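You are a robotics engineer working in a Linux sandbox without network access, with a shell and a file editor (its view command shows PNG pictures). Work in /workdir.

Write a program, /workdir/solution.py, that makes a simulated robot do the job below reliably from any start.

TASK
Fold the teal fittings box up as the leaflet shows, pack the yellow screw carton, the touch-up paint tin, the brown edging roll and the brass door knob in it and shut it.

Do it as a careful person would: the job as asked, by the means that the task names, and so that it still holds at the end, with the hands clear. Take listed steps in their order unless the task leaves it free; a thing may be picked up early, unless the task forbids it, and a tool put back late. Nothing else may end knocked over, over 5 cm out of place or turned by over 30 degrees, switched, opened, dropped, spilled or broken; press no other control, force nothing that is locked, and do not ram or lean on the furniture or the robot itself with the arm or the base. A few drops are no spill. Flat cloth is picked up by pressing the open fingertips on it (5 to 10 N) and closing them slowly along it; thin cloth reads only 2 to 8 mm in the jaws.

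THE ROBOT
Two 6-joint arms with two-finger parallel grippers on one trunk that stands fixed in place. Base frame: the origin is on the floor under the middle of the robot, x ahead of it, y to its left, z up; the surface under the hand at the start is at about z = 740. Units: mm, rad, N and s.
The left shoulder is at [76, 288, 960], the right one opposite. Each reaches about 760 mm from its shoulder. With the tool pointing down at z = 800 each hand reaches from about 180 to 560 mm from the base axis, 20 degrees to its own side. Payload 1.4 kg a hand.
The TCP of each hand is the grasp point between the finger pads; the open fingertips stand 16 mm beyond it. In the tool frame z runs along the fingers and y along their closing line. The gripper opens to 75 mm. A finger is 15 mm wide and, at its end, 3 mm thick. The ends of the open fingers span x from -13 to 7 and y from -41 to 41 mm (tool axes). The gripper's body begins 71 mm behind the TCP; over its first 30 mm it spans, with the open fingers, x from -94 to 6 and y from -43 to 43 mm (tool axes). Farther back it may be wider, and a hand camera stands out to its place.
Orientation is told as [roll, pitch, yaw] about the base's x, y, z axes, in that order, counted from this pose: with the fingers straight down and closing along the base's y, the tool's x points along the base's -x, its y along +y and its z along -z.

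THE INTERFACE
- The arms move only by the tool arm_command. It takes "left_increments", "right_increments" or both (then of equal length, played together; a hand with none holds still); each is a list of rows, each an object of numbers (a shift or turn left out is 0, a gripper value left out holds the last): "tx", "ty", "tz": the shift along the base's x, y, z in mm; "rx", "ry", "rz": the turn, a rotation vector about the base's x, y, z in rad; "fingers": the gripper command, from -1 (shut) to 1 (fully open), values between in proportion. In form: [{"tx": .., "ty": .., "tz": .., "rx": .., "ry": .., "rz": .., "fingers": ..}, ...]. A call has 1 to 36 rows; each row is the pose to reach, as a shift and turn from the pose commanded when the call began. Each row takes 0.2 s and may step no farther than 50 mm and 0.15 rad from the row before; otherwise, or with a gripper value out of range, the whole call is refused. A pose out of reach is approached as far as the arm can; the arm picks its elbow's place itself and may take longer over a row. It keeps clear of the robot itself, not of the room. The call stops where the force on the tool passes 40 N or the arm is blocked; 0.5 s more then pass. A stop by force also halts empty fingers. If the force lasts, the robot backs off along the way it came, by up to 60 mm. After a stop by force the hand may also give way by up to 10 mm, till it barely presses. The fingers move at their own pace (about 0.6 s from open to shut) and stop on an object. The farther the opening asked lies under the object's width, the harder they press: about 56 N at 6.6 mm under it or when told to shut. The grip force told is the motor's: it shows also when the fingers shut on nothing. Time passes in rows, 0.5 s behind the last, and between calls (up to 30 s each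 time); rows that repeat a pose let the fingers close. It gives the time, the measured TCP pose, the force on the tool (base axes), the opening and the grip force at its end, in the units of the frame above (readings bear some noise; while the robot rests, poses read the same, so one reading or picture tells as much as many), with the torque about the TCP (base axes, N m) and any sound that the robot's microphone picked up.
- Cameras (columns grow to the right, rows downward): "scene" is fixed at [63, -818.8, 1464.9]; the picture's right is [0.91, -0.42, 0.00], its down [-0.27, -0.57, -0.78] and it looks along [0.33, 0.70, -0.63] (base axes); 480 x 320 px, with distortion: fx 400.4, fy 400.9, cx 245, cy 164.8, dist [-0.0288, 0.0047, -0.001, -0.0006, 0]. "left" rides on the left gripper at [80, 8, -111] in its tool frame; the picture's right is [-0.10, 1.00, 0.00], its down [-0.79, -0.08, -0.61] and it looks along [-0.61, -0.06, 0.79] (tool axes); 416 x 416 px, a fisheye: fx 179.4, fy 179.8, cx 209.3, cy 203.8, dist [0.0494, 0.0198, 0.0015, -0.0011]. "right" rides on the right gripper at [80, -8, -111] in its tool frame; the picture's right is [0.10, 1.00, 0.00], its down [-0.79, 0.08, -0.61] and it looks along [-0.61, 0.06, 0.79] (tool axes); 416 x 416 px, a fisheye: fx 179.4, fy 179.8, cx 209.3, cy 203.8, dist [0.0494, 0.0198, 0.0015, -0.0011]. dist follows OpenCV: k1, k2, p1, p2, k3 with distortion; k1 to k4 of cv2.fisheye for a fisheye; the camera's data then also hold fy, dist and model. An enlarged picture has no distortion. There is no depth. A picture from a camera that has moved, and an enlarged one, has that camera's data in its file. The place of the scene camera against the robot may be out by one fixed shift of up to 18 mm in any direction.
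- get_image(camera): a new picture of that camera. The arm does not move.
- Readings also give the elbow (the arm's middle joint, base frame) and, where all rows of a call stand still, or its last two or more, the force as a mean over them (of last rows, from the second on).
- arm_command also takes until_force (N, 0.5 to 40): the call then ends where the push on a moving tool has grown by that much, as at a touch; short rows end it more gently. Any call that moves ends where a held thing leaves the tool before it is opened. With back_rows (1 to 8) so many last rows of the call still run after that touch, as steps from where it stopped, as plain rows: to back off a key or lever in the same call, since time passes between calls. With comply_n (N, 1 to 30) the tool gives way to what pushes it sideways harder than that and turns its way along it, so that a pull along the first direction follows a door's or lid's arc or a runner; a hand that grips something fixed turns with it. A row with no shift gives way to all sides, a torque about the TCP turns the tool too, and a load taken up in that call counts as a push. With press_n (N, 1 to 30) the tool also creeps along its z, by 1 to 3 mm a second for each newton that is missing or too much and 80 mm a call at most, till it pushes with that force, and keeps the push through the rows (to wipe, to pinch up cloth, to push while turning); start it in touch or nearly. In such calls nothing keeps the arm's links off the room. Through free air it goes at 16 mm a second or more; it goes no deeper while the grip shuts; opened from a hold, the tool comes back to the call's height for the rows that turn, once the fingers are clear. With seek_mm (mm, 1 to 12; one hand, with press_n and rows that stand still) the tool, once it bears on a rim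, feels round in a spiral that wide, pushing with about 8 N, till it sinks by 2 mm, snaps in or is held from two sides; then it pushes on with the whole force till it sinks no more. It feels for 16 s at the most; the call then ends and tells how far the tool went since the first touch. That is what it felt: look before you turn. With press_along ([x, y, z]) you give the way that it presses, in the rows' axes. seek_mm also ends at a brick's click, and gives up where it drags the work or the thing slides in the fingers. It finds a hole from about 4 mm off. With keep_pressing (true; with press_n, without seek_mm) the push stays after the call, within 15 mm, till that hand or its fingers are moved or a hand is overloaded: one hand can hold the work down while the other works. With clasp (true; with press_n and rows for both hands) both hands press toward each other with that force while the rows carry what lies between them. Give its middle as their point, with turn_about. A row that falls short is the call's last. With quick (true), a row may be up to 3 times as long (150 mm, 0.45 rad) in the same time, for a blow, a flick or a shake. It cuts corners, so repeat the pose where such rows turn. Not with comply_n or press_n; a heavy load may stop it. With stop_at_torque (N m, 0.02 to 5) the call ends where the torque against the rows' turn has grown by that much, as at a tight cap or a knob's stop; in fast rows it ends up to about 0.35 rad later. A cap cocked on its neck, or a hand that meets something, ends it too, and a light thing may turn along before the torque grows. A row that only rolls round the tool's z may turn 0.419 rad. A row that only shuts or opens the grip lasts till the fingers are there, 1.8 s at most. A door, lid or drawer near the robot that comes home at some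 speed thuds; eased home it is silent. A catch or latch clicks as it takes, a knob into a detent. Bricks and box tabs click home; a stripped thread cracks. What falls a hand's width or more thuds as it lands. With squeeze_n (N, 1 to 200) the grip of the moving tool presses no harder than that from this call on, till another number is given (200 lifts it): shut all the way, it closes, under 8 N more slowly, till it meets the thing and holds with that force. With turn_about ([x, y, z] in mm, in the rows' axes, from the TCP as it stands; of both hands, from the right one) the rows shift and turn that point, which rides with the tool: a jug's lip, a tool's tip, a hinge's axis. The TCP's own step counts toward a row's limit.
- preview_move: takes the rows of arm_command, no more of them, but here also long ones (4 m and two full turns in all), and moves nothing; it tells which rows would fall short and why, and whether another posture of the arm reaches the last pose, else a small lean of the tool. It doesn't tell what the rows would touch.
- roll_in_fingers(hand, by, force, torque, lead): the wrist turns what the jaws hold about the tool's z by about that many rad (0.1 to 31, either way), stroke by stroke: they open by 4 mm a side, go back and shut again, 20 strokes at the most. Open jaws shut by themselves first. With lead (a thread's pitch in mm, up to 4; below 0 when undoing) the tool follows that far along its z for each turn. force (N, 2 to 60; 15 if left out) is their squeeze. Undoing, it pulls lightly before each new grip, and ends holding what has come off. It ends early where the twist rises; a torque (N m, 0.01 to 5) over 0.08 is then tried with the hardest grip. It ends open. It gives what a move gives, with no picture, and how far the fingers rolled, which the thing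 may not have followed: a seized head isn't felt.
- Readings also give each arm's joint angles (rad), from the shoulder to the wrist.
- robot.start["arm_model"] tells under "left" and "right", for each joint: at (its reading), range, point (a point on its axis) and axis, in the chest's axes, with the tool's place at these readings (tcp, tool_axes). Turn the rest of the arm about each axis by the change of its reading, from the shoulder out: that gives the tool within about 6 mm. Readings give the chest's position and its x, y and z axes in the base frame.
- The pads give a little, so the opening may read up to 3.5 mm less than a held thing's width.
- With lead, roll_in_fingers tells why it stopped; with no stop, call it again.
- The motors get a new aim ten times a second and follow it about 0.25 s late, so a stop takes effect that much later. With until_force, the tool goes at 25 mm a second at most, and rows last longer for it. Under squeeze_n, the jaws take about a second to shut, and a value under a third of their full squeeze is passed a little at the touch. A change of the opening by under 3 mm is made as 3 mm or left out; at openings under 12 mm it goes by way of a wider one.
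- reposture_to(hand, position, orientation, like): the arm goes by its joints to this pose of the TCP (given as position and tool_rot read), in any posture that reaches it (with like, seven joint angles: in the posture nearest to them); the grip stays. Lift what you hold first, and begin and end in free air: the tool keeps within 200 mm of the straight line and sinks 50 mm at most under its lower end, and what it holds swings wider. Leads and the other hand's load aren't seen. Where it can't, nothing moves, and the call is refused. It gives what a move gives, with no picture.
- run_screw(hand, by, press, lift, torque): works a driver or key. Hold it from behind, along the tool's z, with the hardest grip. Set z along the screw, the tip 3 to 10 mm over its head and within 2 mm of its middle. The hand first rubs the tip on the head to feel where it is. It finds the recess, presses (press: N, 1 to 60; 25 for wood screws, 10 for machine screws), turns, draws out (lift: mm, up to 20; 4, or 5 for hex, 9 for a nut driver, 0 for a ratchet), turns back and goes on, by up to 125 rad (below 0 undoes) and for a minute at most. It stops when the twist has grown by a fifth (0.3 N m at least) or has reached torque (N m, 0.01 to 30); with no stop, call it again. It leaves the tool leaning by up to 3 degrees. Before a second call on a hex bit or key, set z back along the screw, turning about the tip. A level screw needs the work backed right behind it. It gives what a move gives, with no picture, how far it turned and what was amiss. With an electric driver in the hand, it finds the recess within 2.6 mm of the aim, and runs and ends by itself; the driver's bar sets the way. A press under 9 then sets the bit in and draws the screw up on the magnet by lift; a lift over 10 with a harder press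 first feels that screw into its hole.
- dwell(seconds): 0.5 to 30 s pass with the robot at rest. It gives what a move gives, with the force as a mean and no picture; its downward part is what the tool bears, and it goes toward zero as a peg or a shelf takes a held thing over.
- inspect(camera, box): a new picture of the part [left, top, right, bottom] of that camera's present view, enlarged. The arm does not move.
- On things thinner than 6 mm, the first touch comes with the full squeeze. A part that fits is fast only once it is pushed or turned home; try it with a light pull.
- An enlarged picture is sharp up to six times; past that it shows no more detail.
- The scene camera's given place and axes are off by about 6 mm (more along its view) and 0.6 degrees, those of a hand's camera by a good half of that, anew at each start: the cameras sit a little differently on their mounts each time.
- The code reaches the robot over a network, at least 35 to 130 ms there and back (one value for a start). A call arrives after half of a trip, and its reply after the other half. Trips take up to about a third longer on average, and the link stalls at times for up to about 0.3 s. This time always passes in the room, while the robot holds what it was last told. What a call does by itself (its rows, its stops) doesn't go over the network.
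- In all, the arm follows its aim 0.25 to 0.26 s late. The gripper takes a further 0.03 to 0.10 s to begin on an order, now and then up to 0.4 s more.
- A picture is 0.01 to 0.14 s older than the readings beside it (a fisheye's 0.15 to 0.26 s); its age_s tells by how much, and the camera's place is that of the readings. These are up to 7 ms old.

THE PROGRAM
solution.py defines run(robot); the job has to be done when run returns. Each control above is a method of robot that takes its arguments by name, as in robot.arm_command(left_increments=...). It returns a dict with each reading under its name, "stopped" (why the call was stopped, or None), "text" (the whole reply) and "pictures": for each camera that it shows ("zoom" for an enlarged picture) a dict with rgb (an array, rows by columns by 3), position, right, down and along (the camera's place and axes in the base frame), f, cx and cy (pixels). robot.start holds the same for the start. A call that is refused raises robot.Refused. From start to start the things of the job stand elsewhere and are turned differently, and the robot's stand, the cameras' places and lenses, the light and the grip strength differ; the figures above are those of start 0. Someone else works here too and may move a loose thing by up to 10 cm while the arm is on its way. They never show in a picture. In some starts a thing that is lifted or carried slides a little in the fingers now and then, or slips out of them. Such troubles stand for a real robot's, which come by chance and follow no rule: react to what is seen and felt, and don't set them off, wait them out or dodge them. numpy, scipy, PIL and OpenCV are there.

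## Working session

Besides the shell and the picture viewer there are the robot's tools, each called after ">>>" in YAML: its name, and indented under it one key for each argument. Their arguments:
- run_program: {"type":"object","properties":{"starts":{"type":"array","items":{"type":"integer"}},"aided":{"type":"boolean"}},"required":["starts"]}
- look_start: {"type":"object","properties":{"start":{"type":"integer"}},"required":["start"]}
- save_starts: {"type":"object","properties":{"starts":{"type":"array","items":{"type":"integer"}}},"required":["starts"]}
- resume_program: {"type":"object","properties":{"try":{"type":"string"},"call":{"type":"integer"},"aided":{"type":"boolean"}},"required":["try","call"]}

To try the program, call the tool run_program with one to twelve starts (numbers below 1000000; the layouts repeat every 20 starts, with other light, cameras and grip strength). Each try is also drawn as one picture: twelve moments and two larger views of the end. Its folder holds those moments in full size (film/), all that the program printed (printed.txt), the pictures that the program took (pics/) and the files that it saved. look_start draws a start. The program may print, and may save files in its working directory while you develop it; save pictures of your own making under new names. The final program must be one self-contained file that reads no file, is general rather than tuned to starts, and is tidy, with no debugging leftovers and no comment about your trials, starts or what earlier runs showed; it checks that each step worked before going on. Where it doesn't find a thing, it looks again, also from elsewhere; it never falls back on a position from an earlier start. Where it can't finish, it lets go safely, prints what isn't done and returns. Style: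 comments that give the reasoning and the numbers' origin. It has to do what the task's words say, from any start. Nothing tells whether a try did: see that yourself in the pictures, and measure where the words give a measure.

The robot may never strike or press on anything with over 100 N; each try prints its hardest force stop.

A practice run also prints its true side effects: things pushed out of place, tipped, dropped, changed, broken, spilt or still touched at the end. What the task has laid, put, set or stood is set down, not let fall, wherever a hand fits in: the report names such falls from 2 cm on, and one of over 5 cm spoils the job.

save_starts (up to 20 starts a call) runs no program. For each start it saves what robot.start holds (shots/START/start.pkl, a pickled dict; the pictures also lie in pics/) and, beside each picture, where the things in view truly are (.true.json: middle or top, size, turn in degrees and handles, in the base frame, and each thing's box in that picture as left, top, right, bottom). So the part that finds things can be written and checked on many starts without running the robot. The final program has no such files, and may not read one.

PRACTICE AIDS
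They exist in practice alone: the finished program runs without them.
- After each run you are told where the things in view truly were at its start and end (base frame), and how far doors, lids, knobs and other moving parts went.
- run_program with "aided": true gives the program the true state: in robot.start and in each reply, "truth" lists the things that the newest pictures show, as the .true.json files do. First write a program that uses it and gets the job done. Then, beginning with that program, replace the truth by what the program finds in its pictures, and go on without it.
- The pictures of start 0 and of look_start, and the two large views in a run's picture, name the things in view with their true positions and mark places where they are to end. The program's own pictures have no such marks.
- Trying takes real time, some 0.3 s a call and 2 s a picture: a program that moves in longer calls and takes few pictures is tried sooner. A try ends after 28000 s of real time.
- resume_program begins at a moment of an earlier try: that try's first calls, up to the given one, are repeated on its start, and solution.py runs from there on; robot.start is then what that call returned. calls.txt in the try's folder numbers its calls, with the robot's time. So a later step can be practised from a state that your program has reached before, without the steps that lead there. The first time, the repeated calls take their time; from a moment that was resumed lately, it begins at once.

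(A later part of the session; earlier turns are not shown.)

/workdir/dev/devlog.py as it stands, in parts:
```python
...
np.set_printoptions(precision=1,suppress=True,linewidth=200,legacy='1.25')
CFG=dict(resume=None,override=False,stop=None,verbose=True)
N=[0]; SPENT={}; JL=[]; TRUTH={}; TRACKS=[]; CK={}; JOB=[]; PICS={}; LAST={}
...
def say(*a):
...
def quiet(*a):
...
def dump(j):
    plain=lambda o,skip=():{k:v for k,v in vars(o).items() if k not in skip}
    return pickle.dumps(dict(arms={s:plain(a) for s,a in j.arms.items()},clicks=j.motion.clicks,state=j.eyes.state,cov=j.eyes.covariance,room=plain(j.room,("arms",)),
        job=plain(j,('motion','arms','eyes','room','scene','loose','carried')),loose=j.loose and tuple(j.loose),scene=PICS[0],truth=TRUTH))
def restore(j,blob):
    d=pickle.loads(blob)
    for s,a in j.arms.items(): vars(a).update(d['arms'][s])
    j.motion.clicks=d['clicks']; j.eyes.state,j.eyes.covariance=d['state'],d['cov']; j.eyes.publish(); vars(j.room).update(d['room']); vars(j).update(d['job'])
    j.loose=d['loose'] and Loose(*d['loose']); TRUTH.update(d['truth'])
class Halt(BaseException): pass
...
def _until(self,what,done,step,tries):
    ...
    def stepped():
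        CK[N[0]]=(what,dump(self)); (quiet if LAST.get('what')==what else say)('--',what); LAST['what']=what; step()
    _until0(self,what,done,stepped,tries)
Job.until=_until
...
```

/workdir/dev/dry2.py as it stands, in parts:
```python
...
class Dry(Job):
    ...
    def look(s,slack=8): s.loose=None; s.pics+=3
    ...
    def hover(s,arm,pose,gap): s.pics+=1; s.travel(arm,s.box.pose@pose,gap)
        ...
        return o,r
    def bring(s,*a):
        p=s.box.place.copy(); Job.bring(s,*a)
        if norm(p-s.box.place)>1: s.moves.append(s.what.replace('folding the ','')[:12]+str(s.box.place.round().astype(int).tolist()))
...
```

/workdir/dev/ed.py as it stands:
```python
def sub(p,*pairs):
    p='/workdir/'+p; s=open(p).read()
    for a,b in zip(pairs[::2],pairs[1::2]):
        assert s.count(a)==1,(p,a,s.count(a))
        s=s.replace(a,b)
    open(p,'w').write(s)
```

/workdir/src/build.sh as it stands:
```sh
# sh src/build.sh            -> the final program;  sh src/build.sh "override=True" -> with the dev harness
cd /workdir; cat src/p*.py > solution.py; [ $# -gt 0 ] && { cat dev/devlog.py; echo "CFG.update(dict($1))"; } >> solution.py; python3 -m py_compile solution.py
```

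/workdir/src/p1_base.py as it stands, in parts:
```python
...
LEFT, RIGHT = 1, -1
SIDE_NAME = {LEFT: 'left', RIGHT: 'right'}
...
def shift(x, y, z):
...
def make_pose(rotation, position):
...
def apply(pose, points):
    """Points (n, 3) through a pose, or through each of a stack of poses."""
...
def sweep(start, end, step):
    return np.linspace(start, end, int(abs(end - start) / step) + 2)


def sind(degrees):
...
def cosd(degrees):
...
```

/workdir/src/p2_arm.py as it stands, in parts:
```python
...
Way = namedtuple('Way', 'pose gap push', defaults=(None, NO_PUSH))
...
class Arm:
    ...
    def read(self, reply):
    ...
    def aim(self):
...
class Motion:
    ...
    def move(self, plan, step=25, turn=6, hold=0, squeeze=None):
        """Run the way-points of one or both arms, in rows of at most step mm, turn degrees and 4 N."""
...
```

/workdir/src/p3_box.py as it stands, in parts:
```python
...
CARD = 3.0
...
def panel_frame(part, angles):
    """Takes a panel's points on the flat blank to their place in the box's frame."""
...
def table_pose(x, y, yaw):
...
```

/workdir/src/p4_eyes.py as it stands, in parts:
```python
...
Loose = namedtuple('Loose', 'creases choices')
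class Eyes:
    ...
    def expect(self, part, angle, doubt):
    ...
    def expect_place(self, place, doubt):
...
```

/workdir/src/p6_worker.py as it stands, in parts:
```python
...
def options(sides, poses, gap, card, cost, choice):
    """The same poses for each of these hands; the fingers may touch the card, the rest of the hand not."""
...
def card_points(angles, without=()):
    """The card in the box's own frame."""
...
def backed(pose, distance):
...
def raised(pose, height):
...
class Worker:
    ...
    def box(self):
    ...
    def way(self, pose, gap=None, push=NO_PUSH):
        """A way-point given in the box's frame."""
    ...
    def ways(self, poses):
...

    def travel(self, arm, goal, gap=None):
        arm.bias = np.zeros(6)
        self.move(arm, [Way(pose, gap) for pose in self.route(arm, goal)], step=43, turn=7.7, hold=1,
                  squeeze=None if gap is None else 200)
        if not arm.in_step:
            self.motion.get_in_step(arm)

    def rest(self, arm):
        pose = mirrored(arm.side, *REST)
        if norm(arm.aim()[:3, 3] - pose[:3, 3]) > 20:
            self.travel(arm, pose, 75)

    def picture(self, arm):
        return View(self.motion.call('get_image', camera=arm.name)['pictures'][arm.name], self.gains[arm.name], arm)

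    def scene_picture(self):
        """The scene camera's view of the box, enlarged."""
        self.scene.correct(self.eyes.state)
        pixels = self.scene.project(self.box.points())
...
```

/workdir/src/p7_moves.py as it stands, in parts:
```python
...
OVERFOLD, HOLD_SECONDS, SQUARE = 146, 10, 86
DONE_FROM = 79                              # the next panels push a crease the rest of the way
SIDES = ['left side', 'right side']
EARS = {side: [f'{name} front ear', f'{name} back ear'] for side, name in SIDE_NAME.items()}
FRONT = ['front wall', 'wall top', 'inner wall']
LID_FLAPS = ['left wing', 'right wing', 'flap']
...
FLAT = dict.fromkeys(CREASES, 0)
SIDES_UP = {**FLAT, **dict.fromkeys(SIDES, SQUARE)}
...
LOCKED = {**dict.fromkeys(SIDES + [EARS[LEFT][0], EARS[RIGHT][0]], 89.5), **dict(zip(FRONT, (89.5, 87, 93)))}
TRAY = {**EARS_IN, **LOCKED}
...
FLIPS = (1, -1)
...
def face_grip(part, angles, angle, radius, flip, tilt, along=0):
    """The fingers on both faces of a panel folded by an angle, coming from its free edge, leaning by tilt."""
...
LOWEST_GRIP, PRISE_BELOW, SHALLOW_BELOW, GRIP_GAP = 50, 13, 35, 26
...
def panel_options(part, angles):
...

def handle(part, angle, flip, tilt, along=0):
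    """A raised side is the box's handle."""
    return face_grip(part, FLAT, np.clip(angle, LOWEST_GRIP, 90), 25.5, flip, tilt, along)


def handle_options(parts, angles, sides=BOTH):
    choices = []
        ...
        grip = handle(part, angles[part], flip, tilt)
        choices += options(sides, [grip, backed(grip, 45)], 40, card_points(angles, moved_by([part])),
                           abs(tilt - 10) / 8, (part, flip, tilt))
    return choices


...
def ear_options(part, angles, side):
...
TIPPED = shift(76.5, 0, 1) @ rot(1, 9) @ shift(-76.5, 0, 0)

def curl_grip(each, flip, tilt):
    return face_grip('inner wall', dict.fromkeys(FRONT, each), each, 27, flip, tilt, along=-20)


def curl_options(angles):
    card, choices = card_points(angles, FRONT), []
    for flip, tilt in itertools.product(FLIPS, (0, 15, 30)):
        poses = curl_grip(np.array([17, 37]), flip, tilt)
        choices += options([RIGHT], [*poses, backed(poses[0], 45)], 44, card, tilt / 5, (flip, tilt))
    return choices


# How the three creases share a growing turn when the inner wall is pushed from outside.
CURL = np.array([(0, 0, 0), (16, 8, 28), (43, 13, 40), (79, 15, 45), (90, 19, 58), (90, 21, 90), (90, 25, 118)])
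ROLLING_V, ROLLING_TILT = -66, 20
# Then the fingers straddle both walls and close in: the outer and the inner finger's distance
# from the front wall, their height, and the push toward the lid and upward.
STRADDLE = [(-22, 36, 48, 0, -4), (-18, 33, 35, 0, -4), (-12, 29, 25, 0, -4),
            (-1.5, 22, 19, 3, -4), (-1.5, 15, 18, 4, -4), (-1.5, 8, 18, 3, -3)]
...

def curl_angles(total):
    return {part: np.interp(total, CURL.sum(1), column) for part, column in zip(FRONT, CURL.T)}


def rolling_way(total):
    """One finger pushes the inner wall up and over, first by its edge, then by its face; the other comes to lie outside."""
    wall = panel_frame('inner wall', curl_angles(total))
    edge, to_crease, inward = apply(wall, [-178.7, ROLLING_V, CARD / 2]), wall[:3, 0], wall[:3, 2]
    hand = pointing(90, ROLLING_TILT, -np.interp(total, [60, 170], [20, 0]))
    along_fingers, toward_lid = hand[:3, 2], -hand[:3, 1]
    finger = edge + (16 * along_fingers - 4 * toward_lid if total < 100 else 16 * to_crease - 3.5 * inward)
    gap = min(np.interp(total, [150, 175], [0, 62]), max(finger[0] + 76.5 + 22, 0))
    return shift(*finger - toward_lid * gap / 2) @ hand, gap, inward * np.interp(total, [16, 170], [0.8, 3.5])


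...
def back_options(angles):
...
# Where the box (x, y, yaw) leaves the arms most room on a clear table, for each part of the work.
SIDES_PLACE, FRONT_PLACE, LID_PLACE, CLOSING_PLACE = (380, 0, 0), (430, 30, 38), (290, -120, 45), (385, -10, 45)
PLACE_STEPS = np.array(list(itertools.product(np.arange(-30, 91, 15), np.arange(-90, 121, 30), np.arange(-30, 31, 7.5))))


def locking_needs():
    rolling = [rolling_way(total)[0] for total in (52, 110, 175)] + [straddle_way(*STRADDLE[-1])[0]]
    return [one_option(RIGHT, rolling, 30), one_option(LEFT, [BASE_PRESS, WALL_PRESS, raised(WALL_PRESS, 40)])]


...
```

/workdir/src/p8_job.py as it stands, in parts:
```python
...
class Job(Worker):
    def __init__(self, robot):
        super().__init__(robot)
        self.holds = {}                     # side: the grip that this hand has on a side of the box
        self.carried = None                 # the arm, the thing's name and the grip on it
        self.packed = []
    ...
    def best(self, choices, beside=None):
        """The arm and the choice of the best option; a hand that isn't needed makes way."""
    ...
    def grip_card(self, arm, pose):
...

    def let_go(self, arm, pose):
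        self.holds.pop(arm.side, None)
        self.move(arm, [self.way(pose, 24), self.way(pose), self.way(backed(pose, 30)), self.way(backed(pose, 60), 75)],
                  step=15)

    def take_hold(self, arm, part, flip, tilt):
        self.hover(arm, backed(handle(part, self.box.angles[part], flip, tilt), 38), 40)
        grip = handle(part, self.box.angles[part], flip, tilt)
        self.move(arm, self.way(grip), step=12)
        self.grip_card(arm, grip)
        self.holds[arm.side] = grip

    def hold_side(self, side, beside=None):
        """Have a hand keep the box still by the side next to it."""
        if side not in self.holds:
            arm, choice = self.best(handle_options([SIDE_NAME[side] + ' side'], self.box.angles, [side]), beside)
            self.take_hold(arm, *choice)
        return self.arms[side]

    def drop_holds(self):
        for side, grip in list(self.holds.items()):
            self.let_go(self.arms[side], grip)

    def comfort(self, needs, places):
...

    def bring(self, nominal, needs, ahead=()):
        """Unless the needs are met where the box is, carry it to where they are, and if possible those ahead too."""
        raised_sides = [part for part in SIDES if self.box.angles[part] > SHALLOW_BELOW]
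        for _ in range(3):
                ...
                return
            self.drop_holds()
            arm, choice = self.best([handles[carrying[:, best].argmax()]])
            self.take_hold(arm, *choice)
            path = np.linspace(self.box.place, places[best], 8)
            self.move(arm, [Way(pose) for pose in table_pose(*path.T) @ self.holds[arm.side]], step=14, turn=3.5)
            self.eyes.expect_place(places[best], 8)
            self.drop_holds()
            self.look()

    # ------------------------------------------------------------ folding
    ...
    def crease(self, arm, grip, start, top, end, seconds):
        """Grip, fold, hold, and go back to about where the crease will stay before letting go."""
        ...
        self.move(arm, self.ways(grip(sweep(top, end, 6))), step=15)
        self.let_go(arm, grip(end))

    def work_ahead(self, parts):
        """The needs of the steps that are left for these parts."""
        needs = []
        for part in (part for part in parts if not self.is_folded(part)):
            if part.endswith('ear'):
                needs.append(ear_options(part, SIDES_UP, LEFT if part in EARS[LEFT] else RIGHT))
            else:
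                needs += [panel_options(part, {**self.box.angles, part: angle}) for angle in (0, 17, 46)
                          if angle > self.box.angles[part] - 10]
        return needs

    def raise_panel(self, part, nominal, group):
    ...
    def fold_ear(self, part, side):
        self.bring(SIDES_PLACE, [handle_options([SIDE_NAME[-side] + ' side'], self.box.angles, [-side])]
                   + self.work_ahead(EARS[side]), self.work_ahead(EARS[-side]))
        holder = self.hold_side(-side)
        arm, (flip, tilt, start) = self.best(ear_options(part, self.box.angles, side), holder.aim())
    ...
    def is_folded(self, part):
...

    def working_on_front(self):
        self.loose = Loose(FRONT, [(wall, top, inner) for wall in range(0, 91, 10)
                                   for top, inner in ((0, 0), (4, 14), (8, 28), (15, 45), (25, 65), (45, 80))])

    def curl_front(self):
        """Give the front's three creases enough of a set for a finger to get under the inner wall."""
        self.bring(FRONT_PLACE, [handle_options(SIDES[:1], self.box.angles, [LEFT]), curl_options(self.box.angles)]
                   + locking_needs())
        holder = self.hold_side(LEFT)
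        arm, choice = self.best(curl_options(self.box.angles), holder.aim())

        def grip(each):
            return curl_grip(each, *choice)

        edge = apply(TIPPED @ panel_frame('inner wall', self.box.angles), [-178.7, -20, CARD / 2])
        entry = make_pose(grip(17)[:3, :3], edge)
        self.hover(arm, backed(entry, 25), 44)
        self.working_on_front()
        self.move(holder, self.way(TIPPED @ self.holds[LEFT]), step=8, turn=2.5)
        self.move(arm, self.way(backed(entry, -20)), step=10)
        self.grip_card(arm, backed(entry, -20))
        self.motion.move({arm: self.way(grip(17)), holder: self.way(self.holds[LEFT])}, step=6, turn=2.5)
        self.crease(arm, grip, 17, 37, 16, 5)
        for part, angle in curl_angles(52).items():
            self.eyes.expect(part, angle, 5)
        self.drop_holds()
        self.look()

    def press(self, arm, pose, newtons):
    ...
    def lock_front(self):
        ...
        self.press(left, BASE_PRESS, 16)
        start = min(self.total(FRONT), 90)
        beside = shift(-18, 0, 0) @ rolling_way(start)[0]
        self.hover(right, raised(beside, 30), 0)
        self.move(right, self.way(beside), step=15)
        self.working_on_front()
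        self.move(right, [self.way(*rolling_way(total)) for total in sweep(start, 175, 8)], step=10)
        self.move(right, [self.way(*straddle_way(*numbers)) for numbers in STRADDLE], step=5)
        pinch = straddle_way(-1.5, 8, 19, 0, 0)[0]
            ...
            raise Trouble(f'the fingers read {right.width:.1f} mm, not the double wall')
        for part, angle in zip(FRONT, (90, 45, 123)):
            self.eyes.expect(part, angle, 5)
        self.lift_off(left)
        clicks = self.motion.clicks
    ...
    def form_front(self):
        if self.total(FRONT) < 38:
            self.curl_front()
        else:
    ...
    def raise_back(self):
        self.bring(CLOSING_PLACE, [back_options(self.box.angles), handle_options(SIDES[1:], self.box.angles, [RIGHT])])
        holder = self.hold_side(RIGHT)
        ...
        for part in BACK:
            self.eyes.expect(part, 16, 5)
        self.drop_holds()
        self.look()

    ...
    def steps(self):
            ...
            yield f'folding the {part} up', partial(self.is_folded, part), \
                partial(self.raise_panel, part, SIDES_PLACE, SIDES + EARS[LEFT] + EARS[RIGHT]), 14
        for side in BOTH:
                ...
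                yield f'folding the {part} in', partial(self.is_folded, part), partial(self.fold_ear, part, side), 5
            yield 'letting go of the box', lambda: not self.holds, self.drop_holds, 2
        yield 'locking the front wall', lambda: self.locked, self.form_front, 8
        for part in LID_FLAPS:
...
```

```bash
cd /workdir && python3 - <<'EOF'
exec(open('dev/ed.py').read())
sub('src/p7_moves.py','''    return face_grip(part, FLAT, np.clip(angle, LOWEST_GRIP, 90), 25.5, flip, tilt, along)''',
'''    return face_grip(part, FLAT, 90 if angle > 70 else max(angle, LOWEST_GRIP), 25.5, flip, tilt)''','def handle(part, angle, flip, tilt, along=0)','def handle(part, angle, flip, tilt)',
'''def curl_grip(each, flip, tilt):
    return face_grip('inner wall', dict.fromkeys(FRONT, each), each, 27, flip, tilt, along=-20)


def curl_options(angles):
    card, choices = card_points(angles, FRONT), []
    for flip, tilt in itertools.product(FLIPS, (0, 15, 30)):
        poses = curl_grip(np.array([17, 37]), flip, tilt)
        choices += options([RIGHT], [*poses, backed(poses[0], 45)], 44, card, tilt / 5, (flip, tilt))
    return choices


# How the three creases share a growing turn when the inner wall is pushed from outside.
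CURL = np.array([(0, 0, 0), (16, 8, 28), (43, 13, 40), (79, 15, 45), (90, 19, 58), (90, 21, 90), (90, 25, 118)])
''','''# Their angles when gripped, when held in the fold and when let go.
CURL_START, CURL_TOP, CURL_END = np.array([(17, 11, 23), (66, 15, 30), (34, 3, 13)])
CURL_GAP = 40


def front_angles(numbers):
    return dict(zip(FRONT, np.transpose(numbers)))


def curl_grip(numbers, flip, tilt):
    angles = front_angles(numbers)
    return face_grip('inner wall', angles, angles['inner wall'], 26, flip, tilt, along=-20)


def curl_entry(angles, flip, tilt):
    """From afar, with the fingers on either side of the lifted edge, and with the lower finger touching it."""
    edge = apply(TIPPED @ panel_frame('inner wall', angles), [-178.7, -20, CARD / 2])
    pose = make_pose(curl_grip(CURL_START, flip, tilt)[:3, :3], edge)
    slope = CURL_START.sum()
    inward, upward = np.array([cosd(slope), 0, -sind(slope)]), np.array([sind(slope), 0, cosd(slope)])
    return [shift(*depth * inward + rise * upward) @ pose for depth, rise in ((-25, 4), (22, 4), (22, CURL_GAP / 2 - 2))]


def curl_options(angles):
    card, choices = card_points(angles, FRONT), []
    for flip, tilt in itertools.product(FLIPS, (0, 15, 30)):
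        poses = [*curl_entry(angles, flip, tilt), *curl_grip([CURL_START, CURL_TOP], flip, tilt),
                 backed(curl_grip(CURL_END, flip, tilt), 30)]
        choices += options([RIGHT], poses, CURL_GAP, card, tilt / 5, (flip, tilt))
    return choices


# How the three creases share a growing turn when the inner wall is pushed from outside.
ROLL = np.array([(60, 9, 24), (86, 14, 36), (90, 19, 52), (90, 21, 64)])
''','''def curl_angles(total):
    return {part: np.interp(total, CURL.sum(1), column) for part, column in zip(FRONT, CURL.T)}


def rolling_way(total):
    """One finger pushes the inner wall up and over, first by its edge, then by its face; the other comes to lie outside."""
    wall = panel_frame('inner wall', curl_angles(total))
''','''def rolling_way(numbers):
    """One finger pushes the inner wall up and over, first by its edge, then by its face; the other comes to lie outside."""
    wall, total = panel_frame('inner wall', front_angles(numbers)), sum(numbers)
''','''    finger = edge + (16 * along_fingers - 4 * toward_lid if total < 100 else 16 * to_crease - 3.5 * inward)
    gap = min(np.interp(total, [150, 175], [0, 62]), max(finger[0] + 76.5 + 22, 0))
    return shift(*finger - toward_lid * gap / 2) @ hand, gap, inward * np.interp(total, [16, 170], [0.8, 3.5])
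''','''    overlap = np.interp(total, [115, 165], [28, 16])
    finger = edge + (overlap * along_fingers - 4 * toward_lid if total < 80 else overlap * to_crease - 3.5 * inward)
    gap = min(np.interp(total, [150, 175], [0, 66]), max(finger[0] + 76.5 + 26, 0))
    return shift(*finger - toward_lid * gap / 2) @ hand, gap, inward * np.interp(total, [16, 170], [0.8, 3.5])


def rolling_ways(angles):
    start = np.minimum([angles[part] for part in FRONT], ROLL[-2])
    stations = np.vstack([start, np.maximum(ROLL, start)])
    return [rolling_way(numbers) for a, b in zip(stations, stations[1:])
            for numbers in np.linspace(a, b, int((b - a).sum() / 8) + 1, endpoint=False)] + [rolling_way(ROLL[-1])]
''','STRADDLE = [(-22, 36, 48, 0, -4), (-18, 33, 35, 0, -4)','STRADDLE = [(-26, 36, 48, 0, -4), (-20, 33, 35, 0, -4)',
'''    rolling = [rolling_way(total)[0] for total in (52, 110, 175)] +''','''    rolling = [rolling_way(numbers)[0] for numbers in (CURL_END, *ROLL[1::2])] +''',
'''SIDES_PLACE, FRONT_PLACE, LID_PLACE, CLOSING_PLACE = (380, 0, 0), (430, 30, 38), (290, -120, 45), (385, -10, 45)
''','''SIDES_PLACE, FRONT_PLACE, LID_PLACE, CLOSING_PLACE = (380, 0, 0), (430, 30, 38), (290, -120, 45), (385, -10, 45)
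EARS_PLACE = {LEFT: (415, 0, 13), RIGHT: (415, 0, -13)}
''')
sub('src/p8_job.py','''        self.holds = {}                     # side: the grip that this hand has on a side of the box
''','''        self.holds = {}                     # side: the option by which this hand holds a side of the box
''','''    def take_hold(self, arm, part, flip, tilt):
        self.hover(arm, backed(handle(part, self.box.angles[part], flip, tilt), 38), 40)
        grip = handle(part, self.box.angles[part], flip, tilt)
        self.move(arm, self.way(grip), step=12)
        self.grip_card(arm, grip)
        self.holds[arm.side] = grip

    def hold_side(self, side, beside=None):
        """Have a hand keep the box still by the side next to it."""
        if side not in self.holds:
            arm, choice = self.best(handle_options([SIDE_NAME[side] + ' side'], self.box.angles, [side]), beside)
            self.take_hold(arm, *choice)
        return self.arms[side]

    def drop_holds(self):
        for side, grip in list(self.holds.items()):
            self.let_go(self.arms[side], grip)
''','''    def travel(self, arm, goal, gap=None):
        if arm.side in self.holds:
            self.let_go(arm, self.holds[arm.side].pose)
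        super().travel(arm, goal, gap)

    def take_hold(self, choices):
        arm, hold = self.best(choices)
        self.hover(arm, backed(hold.pose, 38), 40)
        self.move(arm, self.way(hold.pose), step=12)
        self.grip_card(arm, hold.pose)
        self.holds[arm.side] = hold

    def hold_side(self, side):
        """Have a hand keep the box still by the side next to it."""
        if side not in self.holds or self.holds[side].part != SIDE_NEXT_TO[side]:
            self.take_hold(handle_options([SIDE_NEXT_TO[side]], self.box.angles, [side]))
        return self.arms[side]
''','''    def bring(self, nominal, needs, ahead=()):
        """Unless the needs are met where the box is, carry it to where they are, and if possible those ahead too."""
''','''    def bring(self, nominal, needs, ahead=(), holder=None):
        """Unless the needs are met where the box is, carry it to where they are, and if possible those ahead too.

        A holder is the side of the hand that will have to hold the box there; if it can, it also carries it."""
        if holder:
            needs = needs + [handle_options([SIDE_NEXT_TO[holder]], self.box.angles, [holder])]
''','''            self.drop_holds()
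            arm, choice = self.best([handles[carrying[:, best].argmax()]])
            self.take_hold(arm, *choice)
            path = np.linspace(self.box.place, places[best], 8)
            self.move(arm, [Way(pose) for pose in table_pose(*path.T) @ self.holds[arm.side]], step=14, turn=3.5)
            self.eyes.expect_place(places[best], 8)
            self.drop_holds()
            self.look()
''','''            wanted = [option.side == holder and option.choice.part == SIDE_NEXT_TO[holder] for option in handles]
            option = handles[np.argmax(carrying[:, best] + 12 * np.array(wanted))]
            self.take_hold([option])
            path = np.linspace(self.box.place, places[best], 8)
            self.move(self.arms[option.side], [Way(pose) for pose in table_pose(*path.T) @ option.choice.pose],
                      step=16, turn=4, hold=1)
            self.eyes.expect_place(places[best], 8)
            self.look()
''','''        self.bring(SIDES_PLACE, [handle_options([SIDE_NAME[-side] + ' side'], self.box.angles, [-side])]
                   + self.work_ahead(EARS[side]), self.work_ahead(EARS[-side]))
''','''        self.bring(EARS_PLACE[side], [ear_options(ear, self.box.angles, side) for ear in EARS[side]
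                                      if not self.is_folded(ear)], holder=-side)
''','''        needs = []
        for part in (part for part in parts if not self.is_folded(part)):
            if part.endswith('ear'):
                needs.append(ear_options(part, SIDES_UP, LEFT if part in EARS[LEFT] else RIGHT))
            else:
                needs += [panel_options(part, {**self.box.angles, part: angle}) for angle in (0, 17, 46)
                          if angle > self.box.angles[part] - 10]
        return needs
''','''        return [panel_options(part, {**self.box.angles, part: angle}) for part in parts for angle in (0, 17, 46)
                if angle > self.box.angles[part] - 10]
''','''        self.bring(FRONT_PLACE, [handle_options(SIDES[:1], self.box.angles, [LEFT]), curl_options(self.box.angles)]
                   + locking_needs())
        holder = self.hold_side(LEFT)
        arm, choice = self.best(curl_options(self.box.angles), holder.aim())

        def grip(each):
            return curl_grip(each, *choice)

        edge = apply(TIPPED @ panel_frame('inner wall', self.box.angles), [-178.7, -20, CARD / 2])
        entry = make_pose(grip(17)[:3, :3], edge)
        self.hover(arm, backed(entry, 25), 44)
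        self.working_on_front()
        self.move(holder, self.way(TIPPED @ self.holds[LEFT]), step=8, turn=2.5)
        self.move(arm, self.way(backed(entry, -20)), step=10)
        self.grip_card(arm, backed(entry, -20))
        self.motion.move({arm: self.way(grip(17)), holder: self.way(self.holds[LEFT])}, step=6, turn=2.5)
        self.crease(arm, grip, 17, 37, 16, 5)
        for part, angle in curl_angles(52).items():
            self.eyes.expect(part, angle, 5)
        self.drop_holds()
        self.look()
''','''        self.bring(FRONT_PLACE, [curl_options(self.box.angles)] + locking_needs(), holder=LEFT)
        holder = self.hold_side(LEFT)
        level = holder.aim()
        arm, choice = self.best(curl_options(self.box.angles), level)
        self.hover(arm, curl_entry(self.box.angles, *choice)[0], CURL_GAP)
        _, between, touching = curl_entry(self.box.angles, *choice)
        self.working_on_front(CURL_END)
        self.move(holder, Way(self.box.pose @ TIPPED @ np.linalg.inv(self.box.pose) @ level), step=8, turn=2.5, hold=1)
        self.move(arm, self.ways([between, touching]), step=10)
        self.motion.move({arm: self.way(curl_grip(CURL_START, *choice), 4), holder: Way(level)}, step=4, turn=2)
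        self.crease(arm, lambda numbers: curl_grip(numbers, *choice), CURL_START, CURL_TOP, CURL_END, 4)
        self.look()
''','''    def working_on_front(self):
        self.loose = Loose(FRONT, [(wall, top, inner) for wall in range(0, 91, 10)
                                   for top, inner in ((0, 0), (4, 14), (8, 28), (15, 45), (25, 65), (45, 80))])
''','''    def working_on_front(self, result):
        self.loose = Loose(FRONT, [(wall, top, inner) for wall in range(0, 91, 10)
                                   for top, inner in ((0, 0), (3, 13), (6, 28), (12, 45), (22, 65), (45, 80))])
        for part, angle in front_angles(result).items():
            self.eyes.expect(part, angle, 5)
''','''        start = min(self.total(FRONT), 90)
        beside = shift(-18, 0, 0) @ rolling_way(start)[0]
        self.hover(right, raised(beside, 30), 0)
        self.move(right, self.way(beside), step=15)
        self.working_on_front()
        self.move(right, [self.way(*rolling_way(total)) for total in sweep(start, 175, 8)], step=10)
''','''        rolling = rolling_ways(self.box.angles)
        beside = shift(-18, 0, 0) @ rolling[0][0]
        self.hover(right, backed(beside, 40), 0)
        self.move(right, self.way(beside), step=15)
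        self.working_on_front((50, 12, 45))
        self.move(right, [self.way(*way) for way in rolling], step=10)
''','''        for part, angle in zip(FRONT, (90, 45, 123)):
            self.eyes.expect(part, angle, 5)
''','''        self.working_on_front((90, 45, 123))
''','''        if self.total(FRONT) < 38:
''','''        if self.total(FRONT) < 110 and apply(panel_frame('inner wall', self.box.angles), [-178.7, 0, 0])[2] < 42:
''','''[back_options(self.box.angles), handle_options(SIDES[1:], self.box.angles, [RIGHT])])''','''[back_options(self.box.angles)], holder=RIGHT)''',
'''            self.eyes.expect(part, 16, 5)
        self.drop_holds()
''','''            self.eyes.expect(part, 16, 5)
''','''SIDES_PLACE, SIDES + EARS[LEFT] + EARS[RIGHT]), 14''','''SIDES_PLACE, SIDES), 14''','''            yield 'letting go of the box', lambda: not self.holds, self.drop_holds, 2
''','')
sub('src/p7_moves.py','''SIDES = ['left side', 'right side']
''','''SIDE_NEXT_TO = {LEFT: 'left side', RIGHT: 'right side'}
SIDES = list(SIDE_NEXT_TO.values())
''','''abs(tilt - 10) / 8, (part, flip, tilt))''','''abs(tilt - 10) / 8, Hold(part, grip))''','''def handle_options(''','''Hold = namedtuple('Hold', 'part pose')


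def handle_options(''')
sub('src/p8_job.py','the option by which this hand holds a side of the box','the hold that this hand has on a side of the box')
sub('src/p1_base.py','''    return np.linspace(start, end, int(abs(end - start) / step) + 2)''','''    """Values, or rows of values, from start to end, whose sum changes by no more than a step."""
    return np.linspace(start, end, int(abs(np.sum(end - start)) / step) + 2)''')
sub('dev/devlog.py',"'loose','carried'))","'loose','carried','holds')),holds={k:tuple(v) for k,v in j.holds.items()}","; TRUTH.update(d['truth'])","; TRUTH.update(d['truth']); j.holds={k:Hold(*v) for k,v in d.get('holds',{}).items()}; j.room.arms=j.arms",
"verbose=True)","verbose=True,troubles=99)","""        CK[N[0]]=(what,dump(self)); (quiet if LAST.get('what')==what else say)('--',what); LAST['what']=what; step()
""","""        CK[N[0]]=(what,dump(self)); quiet('--',what,LAST.get('t'))
        try: step()
        except Trouble as t:
            say('TROUBLE',what,t); CFG['troubles']-=1
            if CFG['troubles']<=0: raise Halt
            raise
""")
EOF
grep -n "drop_holds\|SIDES_UP\|EARS_IN\|CREASED\|TRAY" src/*.py | cut -c1-140; python3 dev/dry2.py 0 2 2>&1 | cut -c1-420
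```

```text
src/p7_moves.py:13:SIDES_UP = {**FLAT, **dict.fromkeys(SIDES, SQUARE)}
src/p7_moves.py:14:EARS_IN = {**SIDES_UP, **dict.fromkeys(EARS[LEFT] + EARS[RIGHT], SQUARE)}
src/p7_moves.py:16:TRAY = {**EARS_IN, **LOCKED}
src/p7_moves.py:17:CREASED = {**TRAY, **dict.fromkeys(LID_FLAPS, SQUARE)}
Traceback (most recent call last):
  File "/workdir/dev/dry2.py", line 55, in <module>
    for s in j.steps(): j.until(*s)
                        ~~~~~~~^^^^
  File "/workdir/dev/dry2.py", line 24, in until
    def until(s,what,*a): s.what=what; Job.until(s,what,*a)
                                       ~~~~~~~~~^^^^^^^^^^^
  File "/workdir/src/p8_job.py", line 32, in until
    step()
    ~~~~^^
  File "/workdir/src/p8_job.py", line 208, in fold_ear
    self.bring(EARS_PLACE[side], [ear_options(ear, self.box.angles, side) for ear in EARS[side]
    ~~~~~~~~~~^^^^^^^^^^^^^^^^^^^^^^^^^^^^^^^^^^^^^^^^^^^^^^^^^^^^^^^^^^^^^^^^^^^^^^^^^^^^^^^^^
TypeError: Dry.bring() got an unexpected keyword argument 'holder'
```

```bash
cd /workdir && python3 - <<'EOF'
exec(open('dev/ed.py').read())
sub('src/p7_moves.py','''SIDES_UP = {**FLAT, **dict.fromkeys(SIDES, SQUARE)}
EARS_IN = {**SIDES_UP, **dict.fromkeys(EARS[LEFT] + EARS[RIGHT], SQUARE)}
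''','','''TRAY = {**EARS_IN, **LOCKED}
CREASED = {**TRAY, **dict.fromkeys(LID_FLAPS, SQUARE)}
''','','''Hold = namedtuple('Hold', 'part pose')


''','','Hold(part, grip))','(part, grip))')
sub('src/p8_job.py','the hold that this hand has on a side of the box','the part of the box that this hand holds',
'''    def let_go(self, arm, pose):
        self.holds.pop(arm.side, None)
        self.move(arm, [self.way(pose, 24), self.way(pose), self.way(backed(pose, 30)), self.way(backed(pose, 60), 75)],
                  step=15)
''','''    def let_go(self, arm):
        self.holds.pop(arm.side, None)
        pose = arm.aim()
        self.move(arm, [Way(pose, 24), Way(pose), Way(backed(pose, 30)), Way(backed(pose, 60), 75)], step=16)
''','self.let_go(arm, self.holds[arm.side].pose)','self.let_go(arm)','self.let_go(arm, grip(end))','self.let_go(arm)',
'''        arm, hold = self.best(choices)
        self.hover(arm, backed(hold.pose, 38), 40)
        self.move(arm, self.way(hold.pose), step=12)
        self.grip_card(arm, hold.pose)
        self.holds[arm.side] = hold
''','''        arm, (part, grip) = self.best(choices)
        self.hover(arm, backed(grip, 38), 40)
        self.move(arm, self.way(grip), step=13)
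        self.grip_card(arm, grip)
        self.holds[arm.side] = part
''','if side not in self.holds or self.holds[side].part != SIDE_NEXT_TO[side]:','if self.holds.get(side) != SIDE_NEXT_TO[side]:',
'option.choice.part == SIDE_NEXT_TO[holder]','option.choice[0] == SIDE_NEXT_TO[holder]','@ option.choice.pose],\n                      step=16','@ option.choice[1]],\n                      step=16',
'curl_grip(CURL_START, *choice), 4)','curl_grip(CURL_START, *choice), 7)')
sub('dev/devlog.py',",'holds')),holds={k:tuple(v) for k,v in j.holds.items()}","))","; j.holds={k:Hold(*v) for k,v in d.get('holds',{}).items()}","")
sub('dev/dry2.py',"def bring(s,*a):","def bring(s,*a,**k):","Job.bring(s,*a)","Job.bring(s,*a,**k)")
EOF
python3 dev/dry2.py 0 2 2>&1 | cut -c1-420
```

```text
start0 calls 327 pics 164 t 680 cpu 41 left side up[380, 30, 0] left front e[415, 0, 13] right front [400, 60, -13] locking the [490, 30, 8] left wing in[260, -120, 38] right wing i[260, 0, 38] packing the [385, -10, 45]
   low [(6, 'cking the front wall', (1, 30)), (10, 'aising the back wall', (1, -30))]
   warn
     ('g the front wall', 1, 'card', -7, 'send/lift_off row 0/9 ball 16 at [75. 75. 49.]')
     ('g the front wall', 1, 'card', -7, 'send/press row 5/7 ball 16 at [75. 75. 49.]')
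     ('g the front wall', 1, 'room', -16)
{}
start2 calls 334 pics 168 t 706 cpu 51 right side u[380, 60, 8] right front [400, 90, -6] locking the [445, -30, 38] left wing in[290, -120, 45] right wing i[275, -120, 45] right wing i[260, -60, 15] flap in[290, -120, 45] raising the [385, -10, 45]
   low [(8, 'he left front ear in', (-1, np.float64(100.0), 30)), (11, 'the left back ear in', (1, np.float64(90.0), 15)), (-14, 'cking the front wall', (-1, 0)), (11, 'ng the right wing in', (-1, 8)), (11, 'ng the right wing in', (-1, 8)), (8, 'ng the right wing in', (-1, 38, 16)), (6, 'ng the right wing in', (-1, 38, 16))]
Traceback (most recent call last):
  File "/workdir/dev/dry2.py", line 58, in <module>
    print('   low',[x for x in j.rat if x[0]<(12 if VERB else 3)]); print('   warn',*sorted(set(j.warn))[:6],sep='\n     ')
                                                                                     ~~~~~~^^^^^^^^^^^^^
TypeError: '<' not supported between instances of 'int' and 'str'
```

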